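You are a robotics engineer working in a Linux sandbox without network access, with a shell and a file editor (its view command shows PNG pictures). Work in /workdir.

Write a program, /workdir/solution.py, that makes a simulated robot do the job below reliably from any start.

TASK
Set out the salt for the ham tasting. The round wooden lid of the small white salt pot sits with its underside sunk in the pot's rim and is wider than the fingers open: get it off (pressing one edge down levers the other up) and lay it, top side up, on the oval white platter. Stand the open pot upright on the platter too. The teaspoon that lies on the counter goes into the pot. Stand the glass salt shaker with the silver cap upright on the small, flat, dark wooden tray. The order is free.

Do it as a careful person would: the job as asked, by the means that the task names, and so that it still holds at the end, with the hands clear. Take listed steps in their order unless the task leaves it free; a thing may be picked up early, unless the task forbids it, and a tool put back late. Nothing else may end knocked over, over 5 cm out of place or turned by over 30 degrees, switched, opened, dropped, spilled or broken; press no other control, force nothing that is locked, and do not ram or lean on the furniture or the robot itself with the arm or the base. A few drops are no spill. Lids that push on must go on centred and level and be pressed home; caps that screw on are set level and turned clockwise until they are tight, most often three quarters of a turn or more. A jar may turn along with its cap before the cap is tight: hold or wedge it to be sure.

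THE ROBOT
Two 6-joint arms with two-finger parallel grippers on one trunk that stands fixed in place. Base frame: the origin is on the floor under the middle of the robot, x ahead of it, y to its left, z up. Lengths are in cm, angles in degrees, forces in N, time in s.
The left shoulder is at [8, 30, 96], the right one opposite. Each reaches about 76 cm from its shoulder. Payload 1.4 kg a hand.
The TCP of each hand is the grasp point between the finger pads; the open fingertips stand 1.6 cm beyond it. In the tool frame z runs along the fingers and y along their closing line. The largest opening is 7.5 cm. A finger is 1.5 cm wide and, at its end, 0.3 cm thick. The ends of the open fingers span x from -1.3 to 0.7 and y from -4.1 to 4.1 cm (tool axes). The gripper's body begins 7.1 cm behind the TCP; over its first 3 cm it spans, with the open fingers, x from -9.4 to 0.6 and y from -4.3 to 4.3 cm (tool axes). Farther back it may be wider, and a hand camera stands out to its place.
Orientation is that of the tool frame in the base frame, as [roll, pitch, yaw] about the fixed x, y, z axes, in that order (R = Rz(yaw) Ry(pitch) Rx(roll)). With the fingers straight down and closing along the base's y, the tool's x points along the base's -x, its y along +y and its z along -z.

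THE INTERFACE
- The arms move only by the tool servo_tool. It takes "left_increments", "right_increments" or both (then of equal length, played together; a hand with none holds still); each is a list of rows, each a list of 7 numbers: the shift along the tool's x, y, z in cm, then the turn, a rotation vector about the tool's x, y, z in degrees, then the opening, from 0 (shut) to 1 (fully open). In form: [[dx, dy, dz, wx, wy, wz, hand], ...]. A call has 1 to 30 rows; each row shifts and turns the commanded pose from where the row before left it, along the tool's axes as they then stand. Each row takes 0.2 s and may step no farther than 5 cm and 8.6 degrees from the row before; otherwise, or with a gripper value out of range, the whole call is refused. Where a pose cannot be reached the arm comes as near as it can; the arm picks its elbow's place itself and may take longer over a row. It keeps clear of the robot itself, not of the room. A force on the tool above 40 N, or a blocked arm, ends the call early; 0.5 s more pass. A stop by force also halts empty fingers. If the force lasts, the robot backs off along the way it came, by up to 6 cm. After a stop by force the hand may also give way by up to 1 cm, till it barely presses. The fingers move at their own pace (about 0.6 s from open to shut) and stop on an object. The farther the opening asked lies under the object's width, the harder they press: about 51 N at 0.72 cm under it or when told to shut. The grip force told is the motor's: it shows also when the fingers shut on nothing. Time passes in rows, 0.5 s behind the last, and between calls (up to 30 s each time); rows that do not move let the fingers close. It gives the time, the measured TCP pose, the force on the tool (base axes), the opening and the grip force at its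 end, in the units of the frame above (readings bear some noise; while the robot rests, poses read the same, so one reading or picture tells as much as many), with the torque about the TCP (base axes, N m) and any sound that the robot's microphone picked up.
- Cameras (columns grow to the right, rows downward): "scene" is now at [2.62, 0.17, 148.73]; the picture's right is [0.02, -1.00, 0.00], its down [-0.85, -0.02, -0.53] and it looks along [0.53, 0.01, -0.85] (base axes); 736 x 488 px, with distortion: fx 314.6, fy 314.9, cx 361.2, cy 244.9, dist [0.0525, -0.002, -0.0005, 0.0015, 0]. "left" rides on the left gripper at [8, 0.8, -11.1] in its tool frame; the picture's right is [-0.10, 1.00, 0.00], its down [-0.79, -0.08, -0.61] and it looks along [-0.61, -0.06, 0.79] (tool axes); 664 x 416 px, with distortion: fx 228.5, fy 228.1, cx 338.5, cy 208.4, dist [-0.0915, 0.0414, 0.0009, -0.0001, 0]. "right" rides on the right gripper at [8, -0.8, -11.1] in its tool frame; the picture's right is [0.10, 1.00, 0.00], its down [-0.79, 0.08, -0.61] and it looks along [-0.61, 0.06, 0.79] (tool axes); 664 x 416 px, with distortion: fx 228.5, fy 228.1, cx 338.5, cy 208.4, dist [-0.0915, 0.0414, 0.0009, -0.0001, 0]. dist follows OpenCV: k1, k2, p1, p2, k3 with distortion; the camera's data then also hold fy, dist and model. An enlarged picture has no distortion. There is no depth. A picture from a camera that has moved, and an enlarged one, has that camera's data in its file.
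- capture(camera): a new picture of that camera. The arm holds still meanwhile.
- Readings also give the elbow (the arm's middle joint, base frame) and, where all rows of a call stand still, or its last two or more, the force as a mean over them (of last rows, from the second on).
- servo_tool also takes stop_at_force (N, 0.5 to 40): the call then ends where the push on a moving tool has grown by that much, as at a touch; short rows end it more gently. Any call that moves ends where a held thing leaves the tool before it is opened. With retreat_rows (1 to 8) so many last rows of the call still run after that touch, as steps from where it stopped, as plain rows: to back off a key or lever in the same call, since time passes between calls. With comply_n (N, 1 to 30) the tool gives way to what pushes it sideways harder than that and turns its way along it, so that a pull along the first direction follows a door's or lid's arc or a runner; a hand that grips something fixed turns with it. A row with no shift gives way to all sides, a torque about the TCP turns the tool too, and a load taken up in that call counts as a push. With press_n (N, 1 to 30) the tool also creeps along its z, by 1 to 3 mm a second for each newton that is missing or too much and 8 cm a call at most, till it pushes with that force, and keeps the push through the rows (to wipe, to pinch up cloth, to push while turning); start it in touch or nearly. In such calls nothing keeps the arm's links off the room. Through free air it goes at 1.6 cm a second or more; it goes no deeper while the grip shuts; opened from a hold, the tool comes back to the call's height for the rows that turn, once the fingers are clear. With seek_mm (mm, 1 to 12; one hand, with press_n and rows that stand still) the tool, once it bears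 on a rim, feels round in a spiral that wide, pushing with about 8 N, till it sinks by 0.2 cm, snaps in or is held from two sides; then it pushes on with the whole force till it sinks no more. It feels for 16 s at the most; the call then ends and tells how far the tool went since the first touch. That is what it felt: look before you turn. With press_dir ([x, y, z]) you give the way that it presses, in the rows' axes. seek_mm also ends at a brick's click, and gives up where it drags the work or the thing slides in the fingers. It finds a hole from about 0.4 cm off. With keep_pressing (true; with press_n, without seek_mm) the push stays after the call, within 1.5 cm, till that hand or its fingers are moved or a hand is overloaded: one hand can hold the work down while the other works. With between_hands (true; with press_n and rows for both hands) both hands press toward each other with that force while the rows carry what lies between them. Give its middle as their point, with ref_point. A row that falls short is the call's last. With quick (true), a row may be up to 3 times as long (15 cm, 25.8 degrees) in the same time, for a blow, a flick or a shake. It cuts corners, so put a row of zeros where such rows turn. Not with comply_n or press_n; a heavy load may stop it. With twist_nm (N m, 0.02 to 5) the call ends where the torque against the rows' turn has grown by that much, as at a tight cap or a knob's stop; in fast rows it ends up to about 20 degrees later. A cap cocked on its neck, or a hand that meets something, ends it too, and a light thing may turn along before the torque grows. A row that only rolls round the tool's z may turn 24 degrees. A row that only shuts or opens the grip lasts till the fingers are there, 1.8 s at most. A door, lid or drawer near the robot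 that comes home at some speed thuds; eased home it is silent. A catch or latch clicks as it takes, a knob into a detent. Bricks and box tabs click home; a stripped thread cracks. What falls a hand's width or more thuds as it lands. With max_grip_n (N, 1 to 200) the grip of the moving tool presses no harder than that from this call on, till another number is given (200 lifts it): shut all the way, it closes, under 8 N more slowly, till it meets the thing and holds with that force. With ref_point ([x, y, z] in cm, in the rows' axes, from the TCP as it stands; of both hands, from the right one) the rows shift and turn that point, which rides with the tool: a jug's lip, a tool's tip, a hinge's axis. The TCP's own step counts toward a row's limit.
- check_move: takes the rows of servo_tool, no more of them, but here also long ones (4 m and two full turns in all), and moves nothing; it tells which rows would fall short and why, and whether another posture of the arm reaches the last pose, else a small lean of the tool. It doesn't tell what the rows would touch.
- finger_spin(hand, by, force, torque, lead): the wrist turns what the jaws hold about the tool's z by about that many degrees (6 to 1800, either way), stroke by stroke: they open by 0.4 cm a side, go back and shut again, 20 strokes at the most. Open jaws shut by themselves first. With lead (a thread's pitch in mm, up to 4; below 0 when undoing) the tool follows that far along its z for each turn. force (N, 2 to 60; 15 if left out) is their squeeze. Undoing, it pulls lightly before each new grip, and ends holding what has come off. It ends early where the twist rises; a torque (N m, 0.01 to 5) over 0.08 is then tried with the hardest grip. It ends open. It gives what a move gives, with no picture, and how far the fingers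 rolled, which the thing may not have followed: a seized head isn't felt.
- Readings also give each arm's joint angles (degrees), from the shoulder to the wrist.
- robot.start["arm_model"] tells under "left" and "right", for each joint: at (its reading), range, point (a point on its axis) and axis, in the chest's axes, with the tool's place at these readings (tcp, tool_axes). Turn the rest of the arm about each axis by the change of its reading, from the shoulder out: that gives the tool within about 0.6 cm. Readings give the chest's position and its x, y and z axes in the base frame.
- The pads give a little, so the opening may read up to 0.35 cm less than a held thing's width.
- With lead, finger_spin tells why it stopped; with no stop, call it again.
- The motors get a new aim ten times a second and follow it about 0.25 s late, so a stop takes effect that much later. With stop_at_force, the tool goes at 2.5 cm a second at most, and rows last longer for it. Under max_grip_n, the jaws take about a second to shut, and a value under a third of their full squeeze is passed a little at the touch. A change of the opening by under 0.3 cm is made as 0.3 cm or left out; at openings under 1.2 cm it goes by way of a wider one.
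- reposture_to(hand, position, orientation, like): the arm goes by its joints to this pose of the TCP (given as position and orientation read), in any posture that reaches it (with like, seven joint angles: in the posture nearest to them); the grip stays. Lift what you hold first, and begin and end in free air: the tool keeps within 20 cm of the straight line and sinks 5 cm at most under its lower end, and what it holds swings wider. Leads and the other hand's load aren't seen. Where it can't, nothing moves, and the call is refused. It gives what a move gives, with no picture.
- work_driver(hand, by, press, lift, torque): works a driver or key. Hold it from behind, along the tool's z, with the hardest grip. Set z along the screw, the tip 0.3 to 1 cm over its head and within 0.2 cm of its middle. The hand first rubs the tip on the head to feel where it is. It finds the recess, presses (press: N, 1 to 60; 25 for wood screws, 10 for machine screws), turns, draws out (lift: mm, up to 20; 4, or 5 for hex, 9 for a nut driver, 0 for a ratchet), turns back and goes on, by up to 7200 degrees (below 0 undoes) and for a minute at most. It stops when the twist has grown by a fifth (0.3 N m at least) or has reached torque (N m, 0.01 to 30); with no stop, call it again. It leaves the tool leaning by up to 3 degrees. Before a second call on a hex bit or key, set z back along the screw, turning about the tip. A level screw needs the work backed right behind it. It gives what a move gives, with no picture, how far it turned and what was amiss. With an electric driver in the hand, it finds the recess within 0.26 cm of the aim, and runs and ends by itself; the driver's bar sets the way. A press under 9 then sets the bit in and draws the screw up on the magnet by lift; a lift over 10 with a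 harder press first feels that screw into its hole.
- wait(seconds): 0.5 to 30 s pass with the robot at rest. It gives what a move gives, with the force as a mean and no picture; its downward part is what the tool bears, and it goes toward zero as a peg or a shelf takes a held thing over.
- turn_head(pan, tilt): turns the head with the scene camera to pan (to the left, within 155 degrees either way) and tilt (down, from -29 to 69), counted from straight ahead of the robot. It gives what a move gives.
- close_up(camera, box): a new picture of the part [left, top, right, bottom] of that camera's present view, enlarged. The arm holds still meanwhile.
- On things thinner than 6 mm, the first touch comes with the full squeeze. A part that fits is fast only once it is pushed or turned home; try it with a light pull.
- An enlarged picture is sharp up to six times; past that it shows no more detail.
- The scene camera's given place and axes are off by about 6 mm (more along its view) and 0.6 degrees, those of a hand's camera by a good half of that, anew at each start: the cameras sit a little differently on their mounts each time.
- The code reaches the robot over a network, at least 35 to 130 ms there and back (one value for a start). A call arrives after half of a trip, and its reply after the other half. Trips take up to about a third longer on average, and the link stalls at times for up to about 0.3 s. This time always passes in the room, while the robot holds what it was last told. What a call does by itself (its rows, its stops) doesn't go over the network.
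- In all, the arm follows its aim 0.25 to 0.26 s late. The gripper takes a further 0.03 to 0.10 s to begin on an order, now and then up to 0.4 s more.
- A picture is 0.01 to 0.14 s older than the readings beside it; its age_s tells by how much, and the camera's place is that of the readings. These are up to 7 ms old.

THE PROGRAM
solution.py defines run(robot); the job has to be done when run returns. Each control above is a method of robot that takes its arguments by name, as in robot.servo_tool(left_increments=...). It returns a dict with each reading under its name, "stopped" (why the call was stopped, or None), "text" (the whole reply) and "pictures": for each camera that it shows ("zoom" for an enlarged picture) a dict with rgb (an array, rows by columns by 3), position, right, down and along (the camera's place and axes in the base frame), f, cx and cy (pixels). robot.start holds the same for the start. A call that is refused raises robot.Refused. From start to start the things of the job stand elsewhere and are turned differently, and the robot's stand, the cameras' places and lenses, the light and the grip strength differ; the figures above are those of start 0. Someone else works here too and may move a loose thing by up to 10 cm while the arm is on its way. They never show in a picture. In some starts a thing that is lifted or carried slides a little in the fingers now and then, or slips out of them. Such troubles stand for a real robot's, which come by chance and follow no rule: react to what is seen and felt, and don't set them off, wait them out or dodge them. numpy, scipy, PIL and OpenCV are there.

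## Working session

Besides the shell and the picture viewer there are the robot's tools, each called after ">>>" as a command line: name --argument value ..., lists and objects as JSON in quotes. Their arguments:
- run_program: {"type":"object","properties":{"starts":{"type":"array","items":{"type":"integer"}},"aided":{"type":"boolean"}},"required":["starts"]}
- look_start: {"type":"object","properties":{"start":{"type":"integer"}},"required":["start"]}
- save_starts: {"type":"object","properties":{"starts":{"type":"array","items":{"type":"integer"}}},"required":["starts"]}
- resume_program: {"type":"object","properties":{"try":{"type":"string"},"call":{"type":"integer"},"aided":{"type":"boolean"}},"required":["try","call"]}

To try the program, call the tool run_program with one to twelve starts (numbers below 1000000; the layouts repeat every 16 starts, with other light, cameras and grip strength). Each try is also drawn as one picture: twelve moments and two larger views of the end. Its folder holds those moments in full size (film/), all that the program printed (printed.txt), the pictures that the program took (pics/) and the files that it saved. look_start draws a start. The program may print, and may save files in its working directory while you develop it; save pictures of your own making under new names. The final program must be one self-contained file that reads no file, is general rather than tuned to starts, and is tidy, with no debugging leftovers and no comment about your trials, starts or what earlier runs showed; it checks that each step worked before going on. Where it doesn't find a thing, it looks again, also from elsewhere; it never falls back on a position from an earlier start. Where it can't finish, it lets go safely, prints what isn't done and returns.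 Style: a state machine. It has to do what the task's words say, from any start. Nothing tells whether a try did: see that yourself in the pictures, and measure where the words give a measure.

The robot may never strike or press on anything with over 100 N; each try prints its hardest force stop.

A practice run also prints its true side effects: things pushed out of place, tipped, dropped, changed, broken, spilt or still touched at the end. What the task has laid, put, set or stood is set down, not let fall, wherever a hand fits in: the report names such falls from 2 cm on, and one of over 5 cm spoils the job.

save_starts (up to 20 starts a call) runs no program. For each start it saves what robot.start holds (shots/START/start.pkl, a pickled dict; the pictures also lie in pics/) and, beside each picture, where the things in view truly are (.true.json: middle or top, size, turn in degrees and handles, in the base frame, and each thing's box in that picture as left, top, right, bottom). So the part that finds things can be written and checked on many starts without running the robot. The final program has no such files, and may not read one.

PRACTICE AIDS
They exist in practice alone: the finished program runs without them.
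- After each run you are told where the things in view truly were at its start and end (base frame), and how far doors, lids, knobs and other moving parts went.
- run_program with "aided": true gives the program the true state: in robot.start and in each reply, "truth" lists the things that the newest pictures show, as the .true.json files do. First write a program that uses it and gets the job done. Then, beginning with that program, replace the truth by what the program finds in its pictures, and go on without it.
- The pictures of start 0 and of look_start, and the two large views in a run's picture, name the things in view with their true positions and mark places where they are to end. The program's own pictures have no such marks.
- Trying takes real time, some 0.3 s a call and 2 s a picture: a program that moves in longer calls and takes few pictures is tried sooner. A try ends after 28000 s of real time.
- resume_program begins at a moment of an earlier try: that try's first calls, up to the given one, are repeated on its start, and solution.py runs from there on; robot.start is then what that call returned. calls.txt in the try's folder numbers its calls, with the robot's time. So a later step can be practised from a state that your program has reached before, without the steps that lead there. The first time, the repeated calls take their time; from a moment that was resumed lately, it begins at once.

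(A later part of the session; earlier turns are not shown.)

```bash
cd /workdir/dev; cat src/c_view.py src/d_hand.py
```

```text
# ---------------------------------------------------------------- pictures

def bilinear(image, uv):
    flat = np.asarray(uv, np.float32).reshape(-1, 2)
    padded = np.resize(flat, (-(-len(flat) // 1000), 1000, 2))
    values = cv2.remap(image, padded, None, cv2.INTER_LINEAR, borderMode=cv2.BORDER_REPLICATE)
    return values.reshape(-1, *image.shape[2:])[:len(flat)].reshape(uv.shape[:-1] + image.shape[2:])


def lattice(reaches, step):
    counts = (int(reach / step + 1e-6) for reach in reaches)
    return step * np.array(list(itertools.product(*(range(-n, n + 1) for n in counts))), float)


class View:
    """An undistorted picture as maps of lightness, warmth and redness, with its camera.

    Of an outline's 160 points, so many are needed in view for a fit to count in full.
    """

    def __init__(self, picture, needed=15):
        self.needed = needed
        self.camera = Pose(picture["position"], np.column_stack([picture[k] for k in ("right", "down", "along")]))
        self.focal = np.array([picture["f"], picture.get("fy", picture["f"])], float)
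        self.centre = np.array([picture["cx"], picture["cy"]], float)
        rgb = np.asarray(picture["rgb"], np.float32)
        self.usable = np.ones(rgb.shape[:2], np.float32)
        if picture.get("dist") is not None:
            K = np.array([[self.focal[0], 0, self.centre[0]], [0, self.focal[1], self.centre[1]], [0, 0, 1]])
            maps = cv2.initUndistortRectifyMap(K, np.array(picture["dist"], float), None, K, rgb.shape[1::-1], cv2.CV_32FC1)
            rgb = cv2.remap(rgb, *maps, cv2.INTER_LINEAR, borderMode=cv2.BORDER_REPLICATE)
            self.usable = cv2.remap(self.usable, *maps, cv2.INTER_NEAREST)
        self.usable[[0, 1, -2, -1]] = self.usable[:, [0, 1, -2, -1]] = 0
        self.rgb = rgb
        red, green, blue = cv2.split(cv2.GaussianBlur(rgb, (0, 0), 0.7))
        total = red + green + blue + 20
        self.maps = np.dstack([np.log(total), (red - blue) / total, (red - 2 * green + blue) / total])

    def project(self, points):
        local = self.camera.inverse() @ points
        return self.centre + self.focal * local[..., :2] / np.maximum(local[..., 2:], 1.0)

    def scale(self, point):
        """Pixels to the centimetre at the point."""
        return self.focal[0] / np.maximum((point - self.camera.p) @ self.camera.R[:, 2], 1.0)

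    def sees(self, uv):
        return bilinear(self.usable, uv) > 0.99

    def hide(self, shape, pose, margin=3):
        """Leaves out the part of the picture that the shape covers."""
        for points, _ in shape:
            hull = cv2.convexHull(np.clip(self.project(pose @ points), -5000, 5000).astype(np.int32))
            cv2.fillConvexPoly(self.usable, hull, 0)
            cv2.polylines(self.usable, [hull], True, 0, 2 * margin + 1)

    def outline(self, shape, pose, count=160, whole=False):
        """Points of the shape on its visible outline, their outward normals in the picture and their tints."""
        hulls = []
        for points, tint in shape:
            uv = self.project(pose @ points)
            order = cv2.convexHull(uv.astype(np.float32), returnPoints=False)[:, 0]
            hulls.append((points[order], uv[order], tint))
        spacing = min(900.0, sum(cv2.arcLength(uv.astype(np.float32), True) for _, uv, _ in hulls)) / count
        found = []
        for k, (points, uv, tint) in enumerate(hulls):
            sides = np.roll(uv, -1, 0) - uv
            lengths = np.linalg.norm(sides, axis=1) + 1e-9
            starts = np.r_[0, np.cumsum(lengths)]
            along = np.arange(spacing / 2, starts[-1], spacing)
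            i = np.searchsorted(starts, along) - 1
            share = ((along - starts[i]) / lengths[i])[:, None]
            normals = sides[i, ::-1] * [1, -1] / lengths[i, None]
            beyond = uv[i] + share * sides[i] + 0.7 * normals
            keep = self.sees(beyond) | whole
            for j, (_, cover, other_tint) in enumerate(hulls):
                if j < k or j > k and other_tint is tint:
                    edges, offsets = np.roll(cover, -1, 0) - cover, beyond[:, None] - cover
                    keep &= np.any(edges[:, 0] * offsets[..., 1] < edges[:, 1] * offsets[..., 0], axis=1)
            spots = points[i] + share * (np.roll(points, -1, 0) - points)[i]
            found.append(np.c_[spots, normals, np.tile(tint, (len(i), 1))][keep])
        return np.split(np.vstack(found), [3, 5], axis=1)

    def contrast(self, uv, normals, tints, width, maps=None):
        """How well the picture steps from the tint to something else at these points, from 0 to 1."""
        maps = self.maps if maps is None else maps
        step = bilinear(maps, uv - width * normals) - bilinear(maps, uv + width * normals)
        strength = np.sum(step * tints[..., :3], -1) + tints[..., 3] * np.abs(step[..., 0])
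        return np.maximum(strength, 0) / (1 + np.abs(strength)) * self.sees(uv)

    def search(self, shape, poses, shifts, slack, count, whole=False):
        """Those of the poses, shifted by those of the shifts, with which the outline lies best on edges."""
        width = max(1.0, slack * self.scale(np.mean([pose.p for pose in poses], 0)))
        maps, found = cv2.GaussianBlur(self.maps, (0, 0), width / 2), []
        for pose in poses:
            points, normals, tints = self.outline(shape, pose, 50 if whole else 70, whole)
            if len(points) < 8:
                continue
            uv = self.project((pose @ points)[None] + shifts[:, None])
            seen = self.sees(uv).sum(1)
            scores = self.contrast(uv, normals, tints, width, maps).sum(1) / np.maximum(seen, 0.7 * len(points))
            for _ in range(count):
                best = np.argmax(scores)
                found.append((scores[best], pose.moved(shifts[best]), uv[best]))
                scores[np.abs(uv - uv[best]).mean((1, 2)) < 1.5 * width] = -1
        return [pose for _, pose, _ in sorted(found, key=lambda entry: -entry[0])[:count]]

    def edges(self, shape, pose, reach):
        """Outline points with their normals, the offset to the best edge, and its contrast.

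        Offsets count in pixels, or in coarser steps where the thing is very near.
        """
        points, normals, tints = self.outline(shape, pose)
        coarse = np.clip(self.scale(pose @ points) / 15, 1, 3)[:, None]
        normals = normals * coarse
        offsets = np.linspace(-reach, reach, 21)
        uv = self.project(pose @ points)[:, None] + offsets[:, None] * normals[:, None]
        contrast = self.contrast(uv, normals[:, None], tints[:, None], max(1.2, reach / 6))
        raw = contrast / (1 - contrast)
        best = np.clip(np.argmax(contrast * (1 - 0.3 * (offsets / reach) ** 2), 1), 1, len(offsets) - 2)
        near = np.abs(offsets - offsets[best, None]) <= 2.0
        weights = near * raw ** 4 + 1e-12 * near
        return points, normals / coarse ** 2, (weights @ offsets) / weights.sum(1), contrast[np.arange(len(best)), best]

    def fit(self, shape, pose, freedom, start=None, pivot=None):
        """Moves the shape's outline onto the picture's edges, beginning at the start.

        The freedom is how far it may be off the pose: cm along x, y and z, and degrees about them at the pivot.
        Gives the pose and the share of the outline that then lies on edges.
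        """
        freedom, start, pivot = np.asarray(freedom, float), start or pose, pose.p if pivot is None else pivot

        def placed(delta):
            turn = rotation(delta[3:])
            return Pose(pivot + turn @ (pose.p - pivot) + delta[:3], turn @ pose.R)

        change = np.r_[0, 0, 0, rotation_vector(start.R @ pose.R.T)]
        change[:3] = start.p - placed(change).p
        for reach in (9, 7, 7, 5, 4, 3, 3):
            if len(self.outline(shape, placed(change))[0]) < 15:
                return pose, 0.0
            points, normals, offsets, contrast = self.edges(shape, placed(change), reach)
            uv = self.project(placed(change) @ points)
            slopes = np.column_stack([np.sum((self.project(placed(change + 0.01 * freedom * axis) @ points) - uv)
                                             * normals, 1) / 0.01 for axis in np.eye(6)])
            past, step = change / np.maximum(freedom, 1e-9), np.zeros(6)
            for _ in range(5):
                weights = 0.2 * contrast / (1 + ((offsets - slopes @ step) / (reach / 3)) ** 2) ** 2
                step = np.linalg.solve(slopes.T @ (slopes * weights[:, None]) + np.eye(6),
                                       slopes.T @ (weights * offsets) - past)
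            change = change + step * freedom
        _, _, offsets, contrast = self.edges(shape, placed(change), 4)
        return placed(change), np.sum((np.abs(offsets) < 1.6) & (contrast > 0.4)) / max(len(offsets), self.needed)

    def find(self, shape, poses, spread, freedom, count=4, step=None):
        """The best fit within the spread (along x, y and z) of any of the poses."""
        step = step or max(0.15, max(spread) / 7)
        starts = self.search(shape, poses, lattice(spread, step), 0.75 * step, count) or poses[:1]
        return max((self.fit(shape, start, freedom) for start in starts), key=lambda fit: fit[1])

    def find_known(self, shape, pose, doubt):
        """The best fit of a thing with a known pose; the doubt, up to 1, is how far off the camera's pose may be."""
        pivot = self.camera.p
        poses = [Pose(pivot, rotation(doubt * turn)) @ pose.moved(-pivot) for turn in lattice((6, 6, 0), 6)]
        starts = self.search(shape, poses, doubt * lattice((2.8, 2.8, 2.0), 0.4), 0.1 + 0.2 * doubt, 8)
        freedom = doubt * np.array([1.5, 1.5, 1.5, 5, 5, 4])
        return max((self.fit(shape, pose, freedom, start, pivot) for start in [pose] + starts), key=lambda fit: fit[1])

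    def keep_wood(self, counter_points):
        """Leaves out all that is less warm or less red than the counter at these points."""
        maps = cv2.GaussianBlur(self.maps, (0, 0), 2.5)
        uv = self.project(counter_points)
        if self.sees(uv).any():
            counter = np.percentile(bilinear(maps, uv[self.sees(uv)]), 60, axis=0)
            wood = np.all(maps[..., 1:] > counter[1:] - [0.07, 0.018], axis=-1).astype(np.uint8)
            self.usable *= cv2.erode(cv2.dilate(wood, np.ones((3, 3))), np.ones((9, 9)))


# ---------------------------------------------------------------- moving and looking with one arm

MOST_LAG, STRETCH = 4.5, 9.0


class Setback(Exception):
    """A step did not go as planned."""


class Arm:
    """One arm with its camera.

    The soft joints trail the command and their readings are off by up to a few centimetres. The hand's camera
    measures that offset against a known thing; `pose` and `aim` are the reading and the command freed of it.
    """

    def __init__(self, robot, hand):
        self.robot, self.hand = robot, hand
        self.offset, self.skew, self.droop, self.mounts = np.zeros(3), np.eye(3), 0.0, []
        self.read(robot.start)
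        self.command, self.opening = self.reading, self.gap

    def read(self, reply):
        angles = reply[self.hand + "_orientation"]
        self.reading = Pose(reply[self.hand + "_position"], Rotation.from_euler("xyz", angles, degrees=True).as_matrix())
        self.gap = reply[self.hand + "_finger_gap"]

    def as_read(self, pose):
        return Pose(pose.p + self.offset, pose.R @ self.skew)

    def freed(self, pose):
        return Pose(pose.p - self.offset, pose.R @ self.skew.T)

    @property
    def pose(self):
        return self.freed(self.reading)

    @property
    def aim(self):
        return self.freed(self.command)

    @property
    def here(self):
        """Where the hand is, turned as it is aimed."""
        return Pose(self.pose.p, self.aim.R)

    def follow(self, poses, step=1.5, turn=4.0, **options):
        """Moves the aim through the poses."""
        path = between([self.command] + [within_reach(self.hand, self.as_read(pose)) for pose in poses], step, turn)
        path = [self.command] + between([self.command] + [within_reach(self.hand, pose) for pose in path], 4.9, 8.4)
        rows = [[*map(float, a.R.T @ (b.p - a.p)), *map(float, rotation_vector(a.R.T @ b.R)),
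                 float(np.clip(self.opening / FULL_GAP, 0, 1))] for a, b in zip(path, path[1:])]
        for first in range(0, len(rows), 30):
            reply = self.robot.servo_tool(**{self.hand + "_increments": rows[first:first + 30]}, **options)
            self.read(reply)
            self.command = path[min(first + 30, len(rows))]
            trouble = reply["stopped"] or next((key for key in reply if "out of reach" in key), None)
            if trouble:
                self.command = self.reading
                raise Setback(f"the {self.hand} arm stopped: {trouble}")

    def shift(self, offset, step=1.0):
        self.follow([self.aim.moved(offset)], step)

    def settle(self, pose, within=0.2, tries=3):
        """Makes up for sag and friction until the hand is at the pose."""
        for _ in range(tries):
            miss = pose.p - self.pose.p
            aim = Pose(self.aim.p + miss, pose.R)
            if np.linalg.norm(miss) < within or np.linalg.norm(aim.p - pose.p) > MOST_LAG:
                break
            self.follow([aim])

    def go(self, pose, step=1.0, within=0.2):
        near = np.linalg.norm(pose.p - self.pose.p) < 1.0
        self.follow([Pose(self.aim.p, pose.R) if near else pose.moved(self.droop * UP)], step)
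        self.settle(pose, within)

    def bear(self, poses, step, steady=lambda: True):
        """Takes a load through the poses by short stretches, and aims the higher the more the hand droops.

        Gives up, and tells so, where the load is not steady after a stretch.
        """
        path = between([self.here] + poses, step, 3 * step)
        for stretch in np.array_split(path, math.ceil(len(path) * step / STRETCH)):
            for _ in range(3):
                self.follow([pose.moved(self.droop * UP) for pose in stretch], 1.1 * step, 3.3 * step)
                short, stretch = stretch[-1].p[2] - self.pose.p[2], stretch[-1:]
                if short < 0.5 or self.droop >= MOST_LAG:
                    break
                self.droop = min(self.droop + short, MOST_LAG)
            if not steady():
                return False
        return True

    def lower(self, pose, beyond, give=0.6, within=0.25):
        """Lowers the hand onto the pose, or up to so far beyond; tells whether something has borne it."""
        self.go(pose.moved(2.6 * UP), within=within)
        self.follow([Pose(self.aim.p - 1.5 * UP, pose.R)], 0.5)
        self.shift((pose.p - self.pose.p) * [1, 1, 0] - 0.2 * UP)
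        free = self.pose.p[2] - self.aim.p[2]
        while self.pose.p[2] > pose.p[2] - beyond:
            self.shift(-0.4 * UP, 0.2)
            lag = self.pose.p[2] - self.aim.p[2]
            if lag > free + give:
                return True
            free = min(free, lag)
        return False

    def grip(self, opening, force=200):
        """Opens or shuts the fingers and waits for them."""
        self.opening, self.droop = opening, 0.0
        self.follow([self.aim] * 7, max_grip_n=force)

    def travel(self, goal, posts, opening=FULL_GAP):
        """Takes the empty hand to the goal, over whatever stands in between."""
        self.offset, self.skew = np.zeros(3), np.eye(3)
        start, end = (joints_at(self.hand, pose)[0] for pose in (self.aim, within_reach(self.hand, goal)))
        paths = []
        for lifts in sorted(itertools.product((0, 10, 22, 38), repeat=2), key=sum):
            over = [np.maximum(q - [0, lift, 0, 0, 0, 0], JOINT_LOW + 4) for q, lift in zip((start, end), lifts)]
            path = joint_path(self.hand, [start, *over, end]) or [goal]
            room = np.array([clearance(self.hand, pose, FULL_GAP, posts) for pose in [self.aim] + path])
            index = np.arange(len(room))
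            wanted = np.minimum(4.5, np.minimum(room[0] + 0.4 * index, room[-1] + 0.4 * index[::-1]) - 0.3)
            paths.append((np.min(room - wanted), path))
            if paths[-1][0] >= 0:
                break
        self.opening = opening
        self.follow(max(paths, key=lambda entry: entry[0])[1], 4.5, 8.0)

    def carry(self, goal, posts, load, heavy, steady):
        """Takes the load (points in the tool frame) to the goal, no higher than what stands in between asks.

        Tells whether it has got there with the load steady.
        """
        def room(pose):
            points = pose @ load
            return min(clearance(self.hand, pose, self.gap, posts) + allowance + sag, points[:, 2].min() - COUNTER,
                       room_around(points, 0.0, posts))

        start, ways = self.here, []
        step, sag = (1.0, 0.9) if heavy else (1.8, 0.0)
        allowance = np.clip(1.9 - min(clearance(self.hand, pose, self.gap, posts) for pose in (start, goal)), 0, 1.2)
        for height in min(start.p[2], goal.p[2]) + np.arange(0, 20, 0.5):
            ends = [within_reach(self.hand, pose.moved(max(0.0, height - pose.p[2]) * UP)) for pose in (start, goal)]
            if ways and min(joint_room(self.hand, pose) for pose in ends) < 1:
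                break
            path = joint_path(self.hand, [joints_at(self.hand, pose)[0] for pose in ends])
            ways.append((min(room(pose) for pose in ends + path), ends[0], path))
            if ways[-1][0] > 1.7 + sag:
                break
        spare, raised, path = max(ways, key=lambda way: way[0] - 0.01 * way[1].p[2])
        if spare < 0.3:
            raise Setback(f"the {self.hand} arm has no free way for its load")
        if raised.p[2] > start.p[2] + 0.3 and not self.bear([raised], 0.6, steady):
            return False
        if not self.bear(path + [goal], step, steady):
            return False
        self.settle(goal, 0.7)
        return True

    def park(self, posts):
        """Folds the arm away to its side, out of the head's view of the counter."""
        self.travel(pose_at(self.hand, np.array([55.0 * SIDE[self.hand], -38, 112, 60, 0, 0])), posts)

    def look(self):
        """A picture from the hand, without the hand itself; the fingers in it show how the camera is mounted."""
        view = View(self.robot.capture(camera=self.hand)["pictures"][self.hand])
        view.camera = self.reading.inverse() @ view.camera
        view.hide(PALM, ORIGIN)
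        if len(self.mounts) < 5 and self.gap > 3.5 and self.opening > 3.5:
            seen, share = view.find(fingers(self.gap), [ORIGIN], (1, 1, 1), [0.4, 0.4, 0.4, 0, 0, 0], 1)
            if share > 0.75:
                self.mounts.append(seen.p)
        if self.mounts:
            view.camera = view.camera.moved(-np.median(self.mounts, 0))
        view.hide(fingers(self.gap), ORIGIN)
        view.camera = self.pose @ view.camera
        return view

    def align(self, seen, known):
        """Learns the readings' offset from a thing with a known pose and where the hand's camera has seen it."""
        truly = known @ seen.inverse() @ self.pose
        self.offset, self.skew = self.reading.p - truly.p, truly.R.T @ self.reading.R
```

```bash
cd /workdir/dev; cat src/e_plan.py src/f_head.py; cat lib.py; cat brief.sh
```

```text
# ---------------------------------------------------------------- choosing grasps

TRAY_TOP, WELL, SALT_LEVEL = 0.9, 0.6, 2.0
LID_GAP, HOOK_PITCH, LID_PITCH, LEAVE_PITCH = 4.0, 25.0, 15.0, 40.0
LID_OFF_MIDDLE, POT_OFF_MIDDLE = (7.5, 0.0), (5.5, 1.5)
SPOON_GRIPS = ((-1.2, 3.0, 0.0), (-1.2, 2.0, 0.3), (-3.2, 2.0, 0.4), (0.6, 2.0, 0.4))  # place on the handle, opening, cost
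POT_GAP, WALL_LEAN = 3.6, 8.0


def posts_of(things, *without):
    """Upright cylinders (x, y, radius, top) that cover the things."""
    sizes = {"pot": (6.3, 6.0), "lid": (6.3, 1.8), "shaker": (2.4, 14.0), "tray": (6.0, TRAY_TOP)}
    posts = []
    for name, pose in things.items():
        if name in without:
            continue
        if name == "platter":
            posts += [(x, y, 1.8, z) for x, y, z in pose @ oval(32.6, 21.4, 2.7, count=32)]
            posts += [(x, y, 9.0, z) for x, y, z in pose @ [[-5.5, 0, 1.3], [5.5, 0, 1.3]]]
        elif name == "spoon":
            if "pot" in without and spoon_in_pot(things):
                continue
            posts += [(x, y, 1.2, z + 0.3) for x, y, z in pose @ [[x, 0, 1] for x in (-6, -3, 0, 3, 6)]]
        else:
            posts.append((*pose.p[:2], sizes[name][0], pose.p[2] + sizes[name][1]))
    return posts


def ease(hand, poses, gap, posts, ample=12):
    """1 where the arm has ample room at all the poses, 0 and less where it has none."""
    room = min(joint_room(hand, pose) for pose in poses) / ample
    if room <= 0:
        return room
    return min(1.0, room, min(clearance(hand, pose, gap, posts, touching=True) for pose in poses) / 3)


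def best(options, rank=0):
    """Of options (ease, cost, choice) the best one or, by its rank, a close runner-up, as (merit, choice)."""
    usable = [(room - cost, choice) for room, cost, choice in options if room > 0.15 and cost < np.inf]
    usable.sort(key=lambda option: -option[0])
    close = [option for option in usable if option[0] > usable[0][0] - 0.5]
    return close[rank % len(close)] if close else (-np.inf, None)


def lid_pose(middle, heading, pitch, roll, radius, height, gap=LID_GAP):
    """The hand on its side, with its lower fingertip at this radius and height from the middle."""
    R = tool(heading, pitch, roll)
    return Pose(middle - radius * level(heading) + height * UP - R @ [0, -np.sign(roll) * gap / 2, TIP], R)


def rim_pose(foot, heading, pitch, side):
    """The hand astride the pot's wall on its left (side 1) or right (side -1)."""
    return Pose(foot, spin(2, heading)) @ Pose([0.5, 5.45 * side, 3.8], spin(0, -WALL_LEAN * side) @ tool(0, pitch))


def platter_spot(platter, end, offset):
    """A place in the platter's well, offset toward its left (end 1) or right (end -1) end and toward the robot."""
    return platter @ (np.sign(platter.R[1, 0]) * np.array([end * offset[0], offset[1], 0])) + WELL * UP


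def pot_spot(things):
    """The pot's place on the platter, toward the end where the lid is not."""
    end = -1 if things["lid"].p[1] > things["platter"].p[1] else 1
    return platter_spot(things["platter"], end, POT_OFF_MIDDLE)


def plan_shaker(things, rank=0):
    shaker, spot, posts = things["shaker"].p, things["tray"].p + TRAY_TOP * UP, posts_of(things, "shaker")

    def options():
        for hand, pitch in itertools.product(SIDE, (30, 36, 42, 48)):
            def at(foot, back):
                for turn in (0, 20, -20, 40, -40, 60, -60):
                    pose = Pose(foot + 8 * UP, tool(outward(hand, foot) + turn, pitch))
                    yield ease(hand, [pose, pose.backed(back), pose.moved(4 * UP)], FULL_GAP, posts), abs(turn) / 200, pose
            (taking, grasp), (setting, place) = best(at(shaker, 9)), best(at(spot, 8))
            yield 1, 2 - taking - setting + abs(pitch - 42) / 100, (hand, grasp, place)
    return best(options(), rank)


def plan_pot(things, rank=0):
    foot, spot, posts = things["pot"].p, pot_spot(things), posts_of(things, "pot")
    handle = things["spoon"] @ [-7, 0, 0] - foot if spoon_in_pot(things) else None

    def options():
        for hand, pitch, side in itertools.product(SIDE, (32, 36, 41, 47, 55), (1, -1)):
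            def at(point, taking):
                for turn in (0, 20, -20, 40, -40):
                    heading = outward(hand, point) + turn
                    pose = rim_pose(point, heading, pitch, side)
                    room = ease(hand, [pose, pose.moved(4 * UP), pose.backed(8)], POT_GAP, posts)
                    if taking and handle is not None:
                        room = min(room, (abs(wrap(bearing(handle) - heading - 105 * side)) - 50) / 35)
                    yield room, abs(turn) / 200, pose
            (taking, grasp), (setting, place) = best(at(foot, True)), best(at(spot, False))
            yield 1, 2 - taking - setting + abs(pitch - 50) / 100, (hand, grasp, place)
    return best(options(), rank)


def plan_lid(things, rank=0):
    foot, posts = things["pot"].p, posts_of(things, "pot", "lid")

    def options():
        for end in (1, -1):
            spot = platter_spot(things["platter"], end, LID_OFF_MIDDLE)
            later = plan_pot(dict(things, lid=Pose(spot)))[0]
            for hand, roll in itertools.product(SIDE, (90, -90)):
                def hooks():
                    for turn in (0, 15, -15, 30, -30, 45, -45):
                        heading = outward(hand, foot) + turn
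                        poses = [lid_pose(foot, heading, pitch, roll, radius, height) for pitch, radius, height in
                                 ((HOOK_PITCH, 11, 7), (HOOK_PITCH, 6, 4.5), (LID_PITCH, 3, 7))]
                        yield ease(hand, poses, LID_GAP, posts), abs(turn) / 200 + abs(heading) / 400, heading

                def lays():
                    for turn in (0, 15, -15, 30, -30):
                        heading = outward(hand, spot) + turn
                        poses = [lid_pose(spot, heading, pitch, roll, radius, height) for pitch, radius, height in
                                 ((LID_PITCH, 3, 7), (LEAVE_PITCH, 5, 3), (LEAVE_PITCH, 12, 7))]
                        others = posts_of(things, "platter", "lid")
                        yield ease(hand, poses, LID_GAP, others), abs(turn) / 200 + abs(heading) / 400, heading
                (taking, hook), (setting, lay) = best(hooks()), best(lays())
                yield 1, 2 - taking - setting - max(later, -3) / 2, (hand, roll, hook, lay, end)
    return best(options(), rank)


def spoon_dipped(foot, heading, dip, roll):
    """The spoon with its bowl on the salt, pointing along the heading, and its handle over the rim."""
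    R = spin(2, heading) @ spin(1, dip) @ spin(0, roll)
    return Pose(foot + 2.6 * level(heading) + SALT_LEVEL * UP - R @ [7, 0, 0.8], R)


def spoon_leaning(foot, heading, reach):
    """The spoon at rest on the pot's rim, with its tip so far beyond the pot's middle."""
    R = spin(2, heading) @ spin(1, math.degrees(math.atan2(4.4, reach + 5.5)))
    return Pose(foot + reach * level(heading) + 1.6 * UP - R @ [7, 0, 0.8], R)


def spoon_in_pot(things):
    return {"spoon", "pot"} <= set(things) and np.linalg.norm((things["spoon"] @ [4.7, 0, 0.9] - things["pot"].p)[:2]) < 4.8


def plan_spoon(things, rank=0):
    """The fingers must close nearly level, or the flat handle rolls over between them."""
    spoon, foot = things["spoon"], things["pot"].p
    posts, others = posts_of(things, "spoon", "tray"), posts_of(things, "spoon", "pot")
    pot = [(*foot[:2], 6.0, foot[2] + POT_HEIGHT)]

    def grasps():
        for hand, way, pitch, lean in itertools.product(SIDE, (0, 180), range(45, 130, 10), (0, 5, -5, 10, -10, 14, -14)):
            R = spin(2, way) @ spin(0, lean) @ tool(0, pitch)
            for place, gap, cost in SPOON_GRIPS:
                grasp = spoon @ Pose([place, 0, 0.35] - TIP * R[:, 2] + 0.6 * abs(R[2, 0]) * UP, R)
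                room = ease(hand, [grasp, grasp.moved(1.5 * UP)], gap, posts, 7)
                if room > 0.15:
                    room = min(room, clearance(hand, within_reach(hand, grasp.backed(6)), gap, posts) / 3)
                    yield room, cost + (lean / 16) ** 2 + abs(pitch - 85) / 200, hand, grasp, gap

    def dips(hand, grasp, gap):
        grip, twist = spoon.inverse() @ grasp, joints_at(hand, grasp)[0][5]
        for choice in itertools.product(range(0, 360, 20), (38, 50), (0, 20, -20, 40, -40)):
            pose = spoon_dipped(foot, *choice) @ grip
            room = ease(hand, [pose, pose.moved(3 * UP)], gap, others)
            if room > 0.15:
                room = min(room, clearance(hand, pose, gap, pot, fingers=False) / 2)
                sideways = abs(math.sin(math.radians(choice[0] - outward(hand, foot))))
                turn = abs(joints_at(hand, pose)[0][5] - twist)
                yield room, turn / 600 + sideways / 8 + (choice[1] - 38) / 100 + (choice[2] / 45) ** 2, choice

    def options():
        for room, cost, hand, grasp, gap in sorted(grasps(), key=lambda grasp: grasp[1] - grasp[0]):
            setting, dip = best(dips(hand, grasp, gap))
            if dip:
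                yield room, cost + 1 - setting, (hand, grasp, dip, gap)
    return best(itertools.islice(options(), 25), 4 * rank)


def lid_on_pot(things):
    return {"lid", "pot"} <= set(things) and np.linalg.norm(things["lid"].p - things["pot"].p - LID_SEAT * UP) < 1.5


def on_platter(things, name, share):
    if name not in things or "platter" not in things:
        return False
    x, y, _ = things["platter"].inverse() @ things[name].p
    return math.hypot(x / 18, y / 12.4) < share


def undone(things):
    """What is still to do, by the name of the thing to move."""
    done = {"shaker": {"shaker", "tray"} <= set(things) and np.linalg.norm((things["shaker"].p - things["tray"].p)[:2]) < 2.5,
            "lid": on_platter(things, "lid", 0.65) and not lid_on_pot(things),
            "spoon": spoon_in_pot(things),
            "pot": on_platter(things, "pot", 0.6)}
    words = {"shaker": "the shaker is not on the tray", "lid": "the lid is not on the platter",
             "spoon": "the spoon is not in the pot", "pot": "the pot is not on the platter"}
    return {name: words[name] for name in words if not done[name]}


def ready_for(name, things):
    """Whether all that the step needs has been found and the steps before it are done."""
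    needed = {"shaker": {"tray"}, "lid": {"pot", "platter"}, "spoon": {"pot"}, "pot": {"lid", "platter"}}[name]
    return needed | {name} <= set(things) and (name == "shaker" or lid_on_pot(things) == (name == "lid"))


# ---------------------------------------------------------------- finding the things from the head

STANDING, LYING, ASLANT = [1, 1, 1, 0, 0, 0], [1, 1, 0.7, 0, 0, 10], [1, 1, 1, 6, 6, 0]
SURE = 0.85
BASES = {"platter": (36.0, 24.8, WELL), "tray": (13.1, 8.2, TRAY_TOP)}


def scan(view, shape, middle, before, freedom, step, turns=(0,)):
    """The best fit near the earlier pose or, failing that, anywhere on the counter around the middle."""
    fits = [view.find(shape, [before], (1.5, 1.5, 0), freedom, 2)] if before else []
    if not fits or fits[0][1] < SURE:
        tiles = [Pose(middle + [x, y, 0], spin(2, turn)) for x in (-12, 12) for y in (-36, -12, 12, 36) for turn in turns]
        starts = view.search(shape, tiles, lattice((12, 12, 0), step), 0.75 * step, 6, whole=True)
        fits += [view.fit(shape, view.fit(shape, start, freedom)[0], freedom) for start in starts]
    return max(fits, key=lambda fit: fit[1], default=(None, 0.0))


def slid_to(view, pose, height):
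    """The pose moved along its line of sight to the height, and set level."""
    ray = pose.p - view.camera.p
    return Pose(view.camera.p + ray * (height - view.camera.p[2]) / ray[2], spin(2, bearing(pose.R[:, 0])))


def smooth_on_salt(view, pot):
    """How many square centimetres of the grainy salt something smooth covers."""
    salt, scale = np.zeros(view.usable.shape, np.uint8), view.scale(pot.p)
    points, _ = open_pot(view.camera.p - pot.p, 3.3, 1.4)[0]
    cv2.fillConvexPoly(salt, cv2.convexHull(view.project(pot @ points).astype(np.int32)), 1)
    lightness = view.maps[..., 0]
    grain = cv2.GaussianBlur(np.abs(lightness - cv2.GaussianBlur(lightness, (0, 0), 0.1 * scale)), (0, 0), 0.2 * scale)
    grain = grain[salt > 0]
    return np.sum(grain < 0.45 * np.percentile(grain, 80)) / scale ** 2 if len(grain) else 0.0


def spoon_within(view, pot):
    """The spoon, if its bowl lies on the salt or its handle leans on the pot's rim."""
    eye = view.camera.p - pot.p
    seen, _ = view.find(open_pot(eye), [pot], (0.6, 0.6, 0), STANDING, 2)
    bowl = smooth_on_salt(view, seen)
    view.hide(open_pot(eye, 4.2, 1.6)[:1], seen, 2)
    leaning = [spoon_leaning(seen.p, heading, reach) for heading in range(0, 360, 8) for reach in (1.5, 3.5)]
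    spoon, share = view.find(HANDLE, leaning, (1.5, 1.5, 0), [0.6, 0.6, 0.4, 4, 4, 5], 10, 0.35)
    trace_head("dipped", view, HANDLE, spoon, share, 0.55)
    if share > 0.55:
        return {"spoon": spoon.moved(pot.p - seen.p)}
    return {"spoon": spoon_leaning(pot.p, bearing(spoon.R[:, 0]), 2.5)} if bowl > 1.2 else {}


def scan_for_platter(view, middle, before):
    """Finds the platter; its size in the picture tells how far the camera's place is off along its view."""
    pose, share = scan(view, PLATTER, middle, before, LYING, 1.5, range(0, 180, 20))
    if pose:
        heights = [slid_to(view, pose, COUNTER + height) for height in (-2, 0, 2)]
        pose, share = view.find(PLATTER, heights, (1, 1, 0), [1, 1, 1.5, 0, 0, 10], 4, 0.25)
    trace_head("platter", view, PLATTER, pose, share, 0.6)
    if share < 0.6:
        return None
    along = view.camera.R[:, 2]
    shift = along * (COUNTER - pose.p[2]) / along[2]
    view.camera = view.camera.moved(shift)
    return pose.moved(shift)


class Survey:
    """The things in one picture from the head. What has been found is left out of the search for the rest."""

    def __init__(self, view, middle, before):
        self.view, self.middle, self.before, self.seen = view, middle, before, {}
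        platter = scan_for_platter(view, middle, before.get("platter"))
        self.look_for("shaker", SHAKER, 0.55, STANDING, 0.6)
        closed = self.look_for("pot", CLOSED_POT, 0.65, STANDING, 0.8)
        if not closed:
            self.look_for_open_pot()
            self.look_for("lid", LID[:1], 0.65, ASLANT, 0.8)
        self.look_for("spoon", SPOON, 0.7, LYING, 0.65, range(0, 360, 10))
        if platter:
            self.seen["platter"] = platter
            view.keep_wood(platter @ oval(44, 33, 0))
            self.look_for("tray", TRAY, 0.58, LYING, 0.6, range(0, 180, 15))
        self.things = {name: self.at_rest(name) for name in self.seen}
        if closed:
            self.things["lid"] = self.things["pot"].moved(LID_SEAT * UP)

    def at_rest(self, name):
        """The pose of a thing on what bears it: the platter, the tray or the counter."""
        for base, (length, width, top) in BASES.items():
            if base in self.seen and name not in BASES:
                pose = slid_to(self.view, self.seen[name], COUNTER + top)
                x, y, _ = slid_to(self.view, self.seen[base], COUNTER).inverse() @ pose.p
                if math.hypot(x / length, y / width) < 0.45:
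                    return pose
        return slid_to(self.view, self.seen[name], COUNTER)

    def look_for(self, name, shape, least, *search):
        return self.note(name, shape, *scan(self.view, shape, self.middle, self.before.get(name), *search), least)

    def look_for_open_pot(self):
        """The open pot's looks depend on where it stands, so the counter is searched in small tiles."""
        def shape(pose):
            return open_pot(self.view.camera.p - pose.p)

        tiles = [Pose(self.middle + [x, y, 0]) for x in (-18, -6, 6, 18) for y in (-36, -12, 12, 36)]
        starts = [start for tile in tiles
                  for start in self.view.search(shape(tile), [tile], lattice((6, 12, 0), 0.7), 0.5, 1, whole=True)]
        pose, share = max((self.view.fit(shape(start), start, STANDING) for start in starts), key=lambda fit: fit[1])
        self.note("pot", shape(pose), pose, share, 0.55)

    def note(self, name, shape, pose, share, least):
        trace_head(name, self.view, shape, pose, share, least)
        if share >= least:
            self.view.hide(shape, pose, 2)
            self.seen[name] = pose
        return share >= least


class Head:
    def __init__(self, robot):
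        self.robot, self.pan, self.wide = robot, None, None

    def turn(self, pan):
        if self.pan is None or abs(pan - self.pan) > 6:
            self.robot.turn_head(pan=float(pan), tilt=48)
            self.pan, self.wide = pan, View(self.robot.capture(camera="scene")["pictures"]["scene"], 85)

    def enlarge(self, point, reach):
        """A picture of what lies within the reach before and behind the point, and half as much again aside."""
        size = np.array(self.wide.rgb.shape[1::-1])
        half = np.minimum(np.array([1.5, 1]) * reach * self.wide.scale(point), size / 2)
        corner = np.clip(self.wide.project(point) - half, 0, size - 2 * half)
        box = [int(value) for value in (*corner, *(corner + 2 * half))]
        return View(self.robot.close_up(camera="scene", box=box)["pictures"]["zoom"], 85)

    def find_platter(self):
        for pan in (0, -30, 30):
            self.turn(pan)
            platter = scan_for_platter(self.wide, 62 * level(pan) + COUNTER * UP, None)
            if platter:
                return platter
        return None

    def survey(self, before, wanted=THINGS):
        """Finds the things anew; for a wanted one that is missing it looks farther to both sides."""
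        platter, things = before.get("platter") or self.find_platter(), {}
        for aside, reach in ((0, 28), (16, 24), (-16, 24)) if platter else ():
            middle = platter.p + [-12, aside - 8, 0]
            self.turn(bearing(middle))
            things = {**Survey(self.enlarge(middle, reach), middle, before).things, **things}
            if "pot" in things and "spoon" not in things and not lid_on_pot(things):
                things.update(spoon_within(self.enlarge(things["pot"].p + 4 * UP, 10), things["pot"]))
            if set(wanted) <= set(things):
                break
        return things


import glob,json,pickle,sys
for f in sorted(glob.glob('/workdir/dev/src/*.py')): exec(compile(open(f).read(),f,'exec'))
np.set_printoptions(precision=2,suppress=True,linewidth=200)
def load(f):
    d=json.load(open(f.replace('.png','.json'))); d={k:(np.array(v) if isinstance(v,list) else v) for k,v in d.items()}
    d['rgb']=cv2.imread(f)[:,:,::-1].copy(); return d
def truth(s): return {t['name']:t for t in json.load(open(f'/workdir/shots/{s%16}/pics/000_scene.true.json'))['things']}
def sheet(ims,cols,w,out='/tmp/a.png'):
    ims=[cv2.resize(i,(w,int(i.shape[0]*w/i.shape[1])),interpolation=cv2.INTER_AREA if i.shape[1]>w else cv2.INTER_CUBIC) for i in ims]
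    ims=[i if i.ndim==3 else np.dstack([i]*3) for i in ims]
    h=max(i.shape[0] for i in ims); ims=[np.pad(i,((0,h-i.shape[0]),(0,0),(0,0))) for i in ims]
    while len(ims)%cols: ims.append(ims[0]*0)
    cv2.imwrite(out,np.vstack([np.hstack(ims[i:i+cols]) for i in range(0,len(ims),cols)])[:,:,::-1])
def data(r): return pickle.load(open(f'/workdir/runs/{r}/data.pkl','rb'))
def tpose(t):
    c=np.array(t['centre']); return Pose([c[0],c[1],c[2]-t['size'][2]/2],spin(2,t.get('yaw',0)))
def draw(v,items,zoom=3,pad=15,size=None):
    """items: (shape,pose,colour)"""
    uvs=[v.project(p@v.outline(s,p,200)[0]) for s,p,c in items]
    a=np.vstack(uvs+[v.project(items[0][1].p)[None]]); lo=np.maximum(a.min(0)-pad,0).astype(int); hi=np.minimum(a.max(0)+pad,v.rgb.shape[1::-1]).astype(int)
    im=v.rgb[lo[1]:hi[1],lo[0]:hi[0]]
    if im.size==0: return np.zeros((size or 50,size or 50,3),np.uint8)
    if size: zoom=size/max(im.shape[:2])
    im=cv2.resize(np.clip(255*(im/255)**.7,0,255).astype(np.uint8),None,fx=zoom,fy=zoom,interpolation=cv2.INTER_CUBIC)
    for uv,(s,p,c) in zip(uvs,items):
        for q in (uv-lo+.5)*zoom-.5: cv2.circle(im,(int(q[0]*4),int(q[1]*4)),4,c,-1,cv2.LINE_AA,2)
    if size: im=np.pad(im,((0,max(0,size-im.shape[0])),(0,max(0,size-im.shape[1])),(0,0)))[:size,:size]
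    return im
SH={'salt bowl':'CLOSED_POT','teaspoon':'SPOON','salt shaker':'SHAKER','mill tray':'TRAY','serving platter':'PLATTER'}
def grid(r,step,rz=None):
    a=np.arange(-r,r+1e-6,step); z=np.arange(-rz,rz+1e-6,step) if rz else [0]
    return np.array(list(itertools.product(a,a,z)))
class Spy:
    """Wraps the robot; keeps the newest truth and all pictures."""
    def __init__(s,r): s.r=r; s.start=r.start; s.Refused=r.Refused; s.T={}; s.note(r.start); s.last=r.start; s.pics=[]; s.n=0; s.calls=[]
    def note(s,rep):
        for t in rep.get('truth') or []: s.T[t['name']]=t
    def __getattr__(s,n):
        f=getattr(s.r,n)
        def g(**k):
            rep=f(**k); s.note(rep); s.n+=1
            for m,lim in(('salt bowl',13),('salt shaker',10)):
                if m in s.T and s.T[m].get('tilt',0)>lim and 'time_s' in rep: print('  TILT c%d'%s.n,s.tell(m),'gaps %.2f %.2f'%(rep['left_finger_gap'],rep['right_finger_gap']))
            if rep.get('sound'): print('  sound c%d'%s.n,rep['sound'])
            if 'time_s' in rep: s.last=rep
            s.calls.append((n,k,{a:b for a,b in rep.items() if a not in('pictures','truth')},{m:s.T.get(m) for m in NAMES.values()}))
            if n in('capture','close_up'): s.pics+=list(rep['pictures'].values())
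            return rep
        return g
    def tell(s,*names): return ' | '.join('%s %s t%.0f'%(n[-4:],np.array(s.T[n]['centre']),s.T[n].get('tilt',0)) for n in names)
def aided_posts(C): return [(*C['salt bowl'][:2],6.3,97.3),(*C['salt shaker'][:2],2.3,104)]+[(C['serving platter'][0],C['serving platter'][1]+d,12,92.8) for d in(-6,6)]
def begin(robot):
    robot=Spy(robot); C={n:np.array(t['centre']) for n,t in robot.T.items()}
    arms={h:Arm(robot,h) for h in SIDE}
    for a in arms.values():
        a.follow([Pose([min(a.aim.p[0],28)-2,a.aim.p[1],108],tool(bearing(a.aim.p-shoulder(a.hand))*.5,60))],3,6); a.park([])
    robot.turn_head(pan=bearing((C['serving platter']+C['teaspoon'])/2+[-3,-6,0]),tilt=48)
    return robot,arms,C,aided_posts(C)
NAMES={'pot':'salt bowl','lid':'salt bowl lid','spoon':'teaspoon','shaker':'salt shaker','tray':'mill tray','platter':'serving platter'}
def things_of(T):
    out={n:tpose(T[m]) for n,m in NAMES.items() if m in T}
    for n in('pot','lid','shaker'):
        if n in out: out[n].R=np.eye(3)
    return out
TR={'ims':[],'recs':[]}
def trace(tag,name,view,shape,seen,share,known,job):
    r=job.robot; a=job.arm; t=r.last['time_s']; has=bool(r.T)
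    if tag=='survey':
        print('survey t%.0f c%d'%(t,r.n),head_line(job.things,r.T,HT)); v=HV[-1]
        if 'pot' in job.things and not lid_on_pot(job.things) and not spoon_in_pot(job.things): job.head.enlarge(job.things['pot'].p+4*UP,10)
        if has: print('     ',r.tell(*[m for m in NAMES.values() if m in r.T]))
        TR['ims'].append(head_image(v,HT)[:,66:-66]); HT.clear(); TR['recs'].append(dict(tag='survey',things={n:(p.p,p.R) for n,p in job.things.items()},pic=len(r.pics)-1,T=dict(r.T))); return
    if view is None:
        if a: print('  %s t%.0f c%d tcp %s lag %s gap %.2f'%(tag,t,r.n,a.pose.p,a.aim.p-a.pose.p,a.gap),r.tell(NAMES[name]) if has else '')
        return
    if tag=='held':
        b=a.pose@seen@job.held; mid=b@[0,0,{'shaker':6.1,'lid':.8,'spoon':.7,'pot':3}[name]]
        print('  held %s t%.0f c%d q%.2f d %s rot %s gap %.2f -> %s t%.0f'%(name,t,r.n,share,seen.p,rotation_vector(seen.R).round(),a.gap,mid.round(1),b.tilt()),r.tell(NAMES[name]) if has else '')
    else: print('  %s %s t%.0f c%d q%.2f d %s rot %s gap %.2f'%(tag,name,t,r.n,share,seen.p-known.p,rotation_vector(seen.R@known.R.T).round(),a.gap),r.tell(NAMES[name]) if NAMES[name] in r.T else '')
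    im=np.clip(255*(view.rgb/255)**.7,0,255).astype(np.uint8)
    for q in view.project(seen@view.outline(shape,seen,120)[0]): cv2.circle(im,(int(q[0]),int(q[1])),1,(0,255,0),-1)
    cv2.putText(im,'%s %s %.2f'%(tag[0],name,share),(85,400),0,1,(255,255,0),2); TR['ims'].append(im[:,80:-80])
    TR['recs'].append(dict(tag=tag,name=name,pic=len(r.pics)-1,camera=(view.camera.p,view.camera.R),usable=np.packbits(view.usable>0),known=(known.p,known.R),seen=(seen.p,seen.R),share=share,tcp=(a.pose.p,a.pose.R),gap=a.gap,T=dict(r.T),held=(job.held.p,job.held.R) if job.holding else None,shape=shape))
def true_things(T):
    th=things_of(T)
    if 'spoon' in th:
        t=T['teaspoon']; R=spin(2,t['yaw'])@spin(1,t.get('tilt',0)); th['spoon']=Pose(np.array(t['centre'])-.7*R[:,2],R)
    return th
def debug_run(robot):
    robot=Spy(robot)
    try: Job(robot).run()
    finally:
        if TR['ims']: sheet(TR['ims'],7,270,'seq.png')
        for p in robot.pics: p['rgb']=cv2.imencode('.png',p['rgb'])[1]
        pickle.dump(dict(recs=TR['recs'],pics=robot.pics,calls=robot.calls),open('trace.pkl','wb')); print('\n'*3000)
def trace_of(r):
    D=pickle.load(open(glob.glob(f'/workdir/runs/{r}*/trace.pkl')[0] if '_' not in r else f'/workdir/runs/{r}/trace.pkl','rb'))
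    for p in D['pics']: p['rgb']=cv2.imdecode(p['rgb'],1)
    return D

HT=[];HV=[None]
def trace_head(name,view,shape,pose,share,least): HT.append((name,shape,pose,share,least)); HV[0]=HV[0] if name=='dipped' else view
def head_image(v,ht):
    im=np.clip(255*(v.rgb/255)**.7,0,255).astype(np.uint8)
    for name,shape,pose,share,least in ht:
        if pose is None or share<least: continue
        for q in v.project(pose@v.outline(shape,pose,90,True)[0]): cv2.circle(im,(int(q[0]),int(q[1])),1,(255,0,255) if name=='dipped' else (0,255,0),-1)
    return im
def head_line(th,T,ht):
    tt=true_things(T); o=' '.join('%s %.2f%s'%(n[:4],s,'' if s>=l else '-') for n,_,_,s,l in ht)+' | err'
    for n in THINGS:
        if n not in th: o+=' NO-'+n
        elif n in tt: o+=' %.1f'%np.linalg.norm((th[n].p-tt[n].p)[:2])+('/%.0f'%wrap(bearing(th[n].R[:,0])-bearing(tt[n].R[:,0])) if n=='spoon' else '')
    return o
#!/bin/bash
# setbacks, weak fits and the verdict of the newest (or given) runs
n=${1:-$(ls /workdir/runs | tail -1 | cut -c1-3)}
for d in /workdir/runs/${n}*; do echo "== $(basename $d)"; grep -v '^$' $d/printed.txt | grep -E '^[a-zA-Z_]+( done)?:|setback|TILT|sound|sight.* q0\.[0-4]|Not done|NO-|Trace|Error' | cut -c1-${2:-150}; done; true
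```

```bash
cd /workdir/runs; ls | tail -30 | tr '\n' ' '; echo; ls 030_start70; grep -v '^$' 030_start70/printed.txt | grep -v TILT | cut -c1-220 | head -30; sed -n 15,45p 030_start70/calls.txt | cut -c1-160; cat /workdir/dev/ed.py
```

```text
025_start109 025_start48 025_start51 026_start51 027_start51 028_start52 028_start53 028_start54 028_start55 028_start56 028_start57 028_start58 028_start59 028_start60 028_start61 028_start62 028_start63 029_start45 029_start55 029_start57 030_start64 030_start65 030_start66 030_start67 030_start68 030_start69 030_start70 030_start71 030_start72 030_start73 
calls.txt
film
film.png
pics
printed.txt
seq.png
solution.py
trace.pkl
survey t16 c11 plat 0.99 plat 0.99 shak 0.99 pot 0.91 spoo 0.99 tray 0.91 | err 0.8 0.7 0.5 1.0 0.8/1 1.0
      bowl [45.6 12.  93. ] t0 |  lid [45.6 12.  96.4] t0 | poon [46.8 -6.9 90.7] t0 | aker [ 42.4 -26.2  96.1] t0 | tray [ 57.9 -30.8  90.4] t0 | tter [65.1 -5.  91.4] t0
  sight shaker t38 c13 q0.76 d [-1.11 -0.74 -1.19] rot [-2.  3. -0.] gap 7.51 aker [ 42.4 -26.2  96.1] t0
  sight shaker t42 c16 q0.72 d [-0.06  0.02 -0.01] rot [-0.  1.  0.] gap 7.51 aker [ 42.4 -26.2  96.1] t0
  held shaker t51 c22 q0.90 d [ 0.03 -0.02  0.12] rot [-0. -0. -0.] gap 4.33 -> [ 42.1 -26.3  97.8] t2 aker [ 41.6 -26.3  97.9] t3
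  held shaker t53 c24 q0.78 d [-0.11 -0.01  0.28] rot [-0.  2.  0.] gap 4.33 -> [ 48.6 -28.5  99.6] t4 aker [ 47.9 -28.5  99.8] t2
stand_shaker: the right arm stopped: stopped in row 5 (right hand): the held thing left the tool; the commanded pose is now the measured one
  setback t55 c25 tcp [ 54.42 -30.85 102.59] lag [0. 0. 0.] gap 0.00 aker [ 42.5 -32.8  92.3] t90
survey t71 c35 plat 0.96 shak 0.28- pot 0.92 spoo 0.97 tray 0.94 plat 0.96 shak 0.23- pot 0.91 spoo 0.94 tray 0.98 plat 1.00 shak 0.31- pot 0.18- pot 0.23- lid 0.20- spoo 0.92 tray 0.94 | err 0.9 0.7 NO-shaker 1.0 0.7/1 
      bowl [45.6 12.  93. ] t0 |  lid [45.6 12.  96.4] t0 | poon [46.8 -6.9 90.7] t0 | aker [ 42.2 -38.9  92.3] t90 | tray [ 57.9 -30.8  90.4] t0 | tter [65.1 -5.  91.4] t0
  sight pot t81 c37 q0.98 d [-0.95 -0.1   1.42] rot [-1. -1. -1.] gap 4.00 bowl [45.6 12.  93. ] t0
  sight pot t83 c40 q0.99 d [0.12 0.07 0.07] rot [ 0. -0.  0.] gap 4.00 bowl [45.6 12.  93. ] t0
  held lid t100 c52 q0.85 d [-0.07  0.1   0.03] rot [ 1. -1. -0.] gap 1.52 -> [ 46.7  10.8 100.4] t18  lid [ 46.   11.5 100.3] t18
  held lid t106 c57 q0.68 d [-0.01 -0.    0.07] rot [-1. -0. -1.] gap 1.52 -> [60.9  2.6 96.9] t16  lid [60.1  3.3 97. ] t18
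  sight platter t106 c57 q0.94 d [-0.26 -0.04  0.38] rot [-1. -0. -0.] gap 1.52 tter [65.1 -5.  91.4] t0
survey t145 c83 plat 0.99 shak 0.28- pot 0.33- pot 0.83 lid 0.96 spoo 0.97 tray 0.91 plat 0.97 shak 0.31- pot 0.31- pot 0.77 lid 0.99 spoo 0.95 tray 0.95 plat 1.00 shak 0.30- pot 0.38- pot 0.25- lid 1.00 spoo 0.93 tray 0
      bowl [45.6 12.  93. ] t0 |  lid [64.2  2.3 91.7] t3 | poon [46.8 -6.9 90.7] t0 | aker [ 42.2 -38.9  92.3] t90 | tray [ 57.9 -30.8  90.4] t0 | tter [65.1 -5.  91.4] t0
  sight spoon t155 c86 q0.92 d [-0.51 -0.01  0.1 ] rot [-1.  2. -0.] gap 3.00 poon [46.8 -6.9 90.7] t0
  sight spoon t158 c89 q0.89 d [-0.06  0.19  0.13] rot [ 0.  0. -0.] gap 3.00 poon [46.8 -6.9 90.7] t0
  held spoon t174 c103 q0.92 d [-0.17 -0.01  0.12] rot [ 0. -0.  0.] gap 0.55 -> [47.4 -7.2 92.8] t0 poon [46.9 -6.9 92.8] t1
  held spoon t184 c110 q0.68 d [-0.09  0.01  0.13] rot [-0. -3.  1.] gap 0.55 -> [ 46.7  11.5 102.6] t40 poon [ 45.6  11.7 102.8] t37
  sight pot t184 c110 q0.90 d [ 0.44 -0.5  -0.53] rot [-2. -1. -0.] gap 0.55 bowl [45.6 12.  93. ] t0
survey t228 c134 plat 0.99 shak 0.28- pot 0.35- pot 0.81 lid 0.96 spoo 0.40- tray 0.91 dipp 0.89 plat 0.96 shak 0.34- pot 0.32- pot 0.76 lid 0.98 spoo 0.39- tray 0.95 plat 1.00 shak 0.31- pot 0.36- pot 0.25- lid 1.00 spo
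      bowl [45.6 12.  93. ] t0 |  lid [64.2  2.3 91.7] t3 | poon [47.2 14.2 94.9] t29 | aker [ 42.2 -38.9  92.3] t90 | tray [ 57.9 -30.8  90.4] t0 | tter [65.1 -5.  91.4] t0
  sight pot t242 c136 q0.97 d [-0.33 -0.03 -0.75] rot [-2.  1.  0.] gap 3.55 bowl [45.6 12.  93. ] t0
  sight pot t246 c140 q0.96 d [-0.03  0.15  0.06] rot [0. 0. 0.] gap 3.55 bowl [45.6 12.  93. ] t0
  held pot t261 c153 q0.83 d [-0.02  0.06  0.14] rot [ 4. -3. -4.] gap 0.96 -> [45.9 10.7 94.3] t6 bowl [45.2 10.9 94.2] t6
  held pot t265 c156 q0.86 d [ 0.01 -0.05 -0.01] rot [ 1.  1. -1.] gap 0.96 -> [45.6  9.9 99. ] t8 bowl [44.7 10.3 98.9] t7
  held pot t268 c158 q0.81 d [ 0.04  0.04 -0.01] rot [0. 0. 0.] gap 0.96 -> [49.9  3.6 98.8] t8 bowl [49.1  3.9 98.8] t7
  held pot t271 c160 q0.84 d [-0.51 -0.13  0.36] rot [-6.  1. -5.] gap 0.96 -> [53. -3. 99.] t8 bowl [52.2 -2.5 99. ] t7
15 41.9 s servo_tool
16 42.0 s capture
17 44.8 s servo_tool
18 45.9 s servo_tool
19 48.1 s servo_tool
20 49.5 s servo_tool
21 50.7 s servo_tool
22 50.8 s capture
23 52.6 s servo_tool
24 52.7 s capture
25 55.4 s servo_tool
26 58.0 s servo_tool
27 60.5 s servo_tool
28 64.7 s servo_tool
29 64.8 s close_up
30 68.0 s turn_head
31 68.0 s capture
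32 68.2 s close_up
33 70.8 s turn_head
34 70.9 s capture
35 71.0 s close_up
36 80.6 s servo_tool
37 80.7 s capture
38 82.3 s servo_tool
39 83.2 s servo_tool
40 83.3 s capture
41 84.9 s servo_tool
42 85.7 s servo_tool
43 86.5 s servo_tool
44 87.3 s servo_tool
45 89.0 s servo_tool
def sub(f,*pairs):
    f='/workdir/dev/'+f
    s=open(f).read()
    for a,b in zip(pairs[::2],pairs[1::2]):
        assert s.count(a)==1,(f,a,s.count(a)); s=s.replace(a,b)
    open(f,'w').write(s)
def cut(f,a,b,new):
    f='/workdir/dev/'+f
    s=open(f).read(); i=s.index(a); j=s.index(b,i) if b else len(s); open(f,'w').write(s[:i]+new+s[j:])
```

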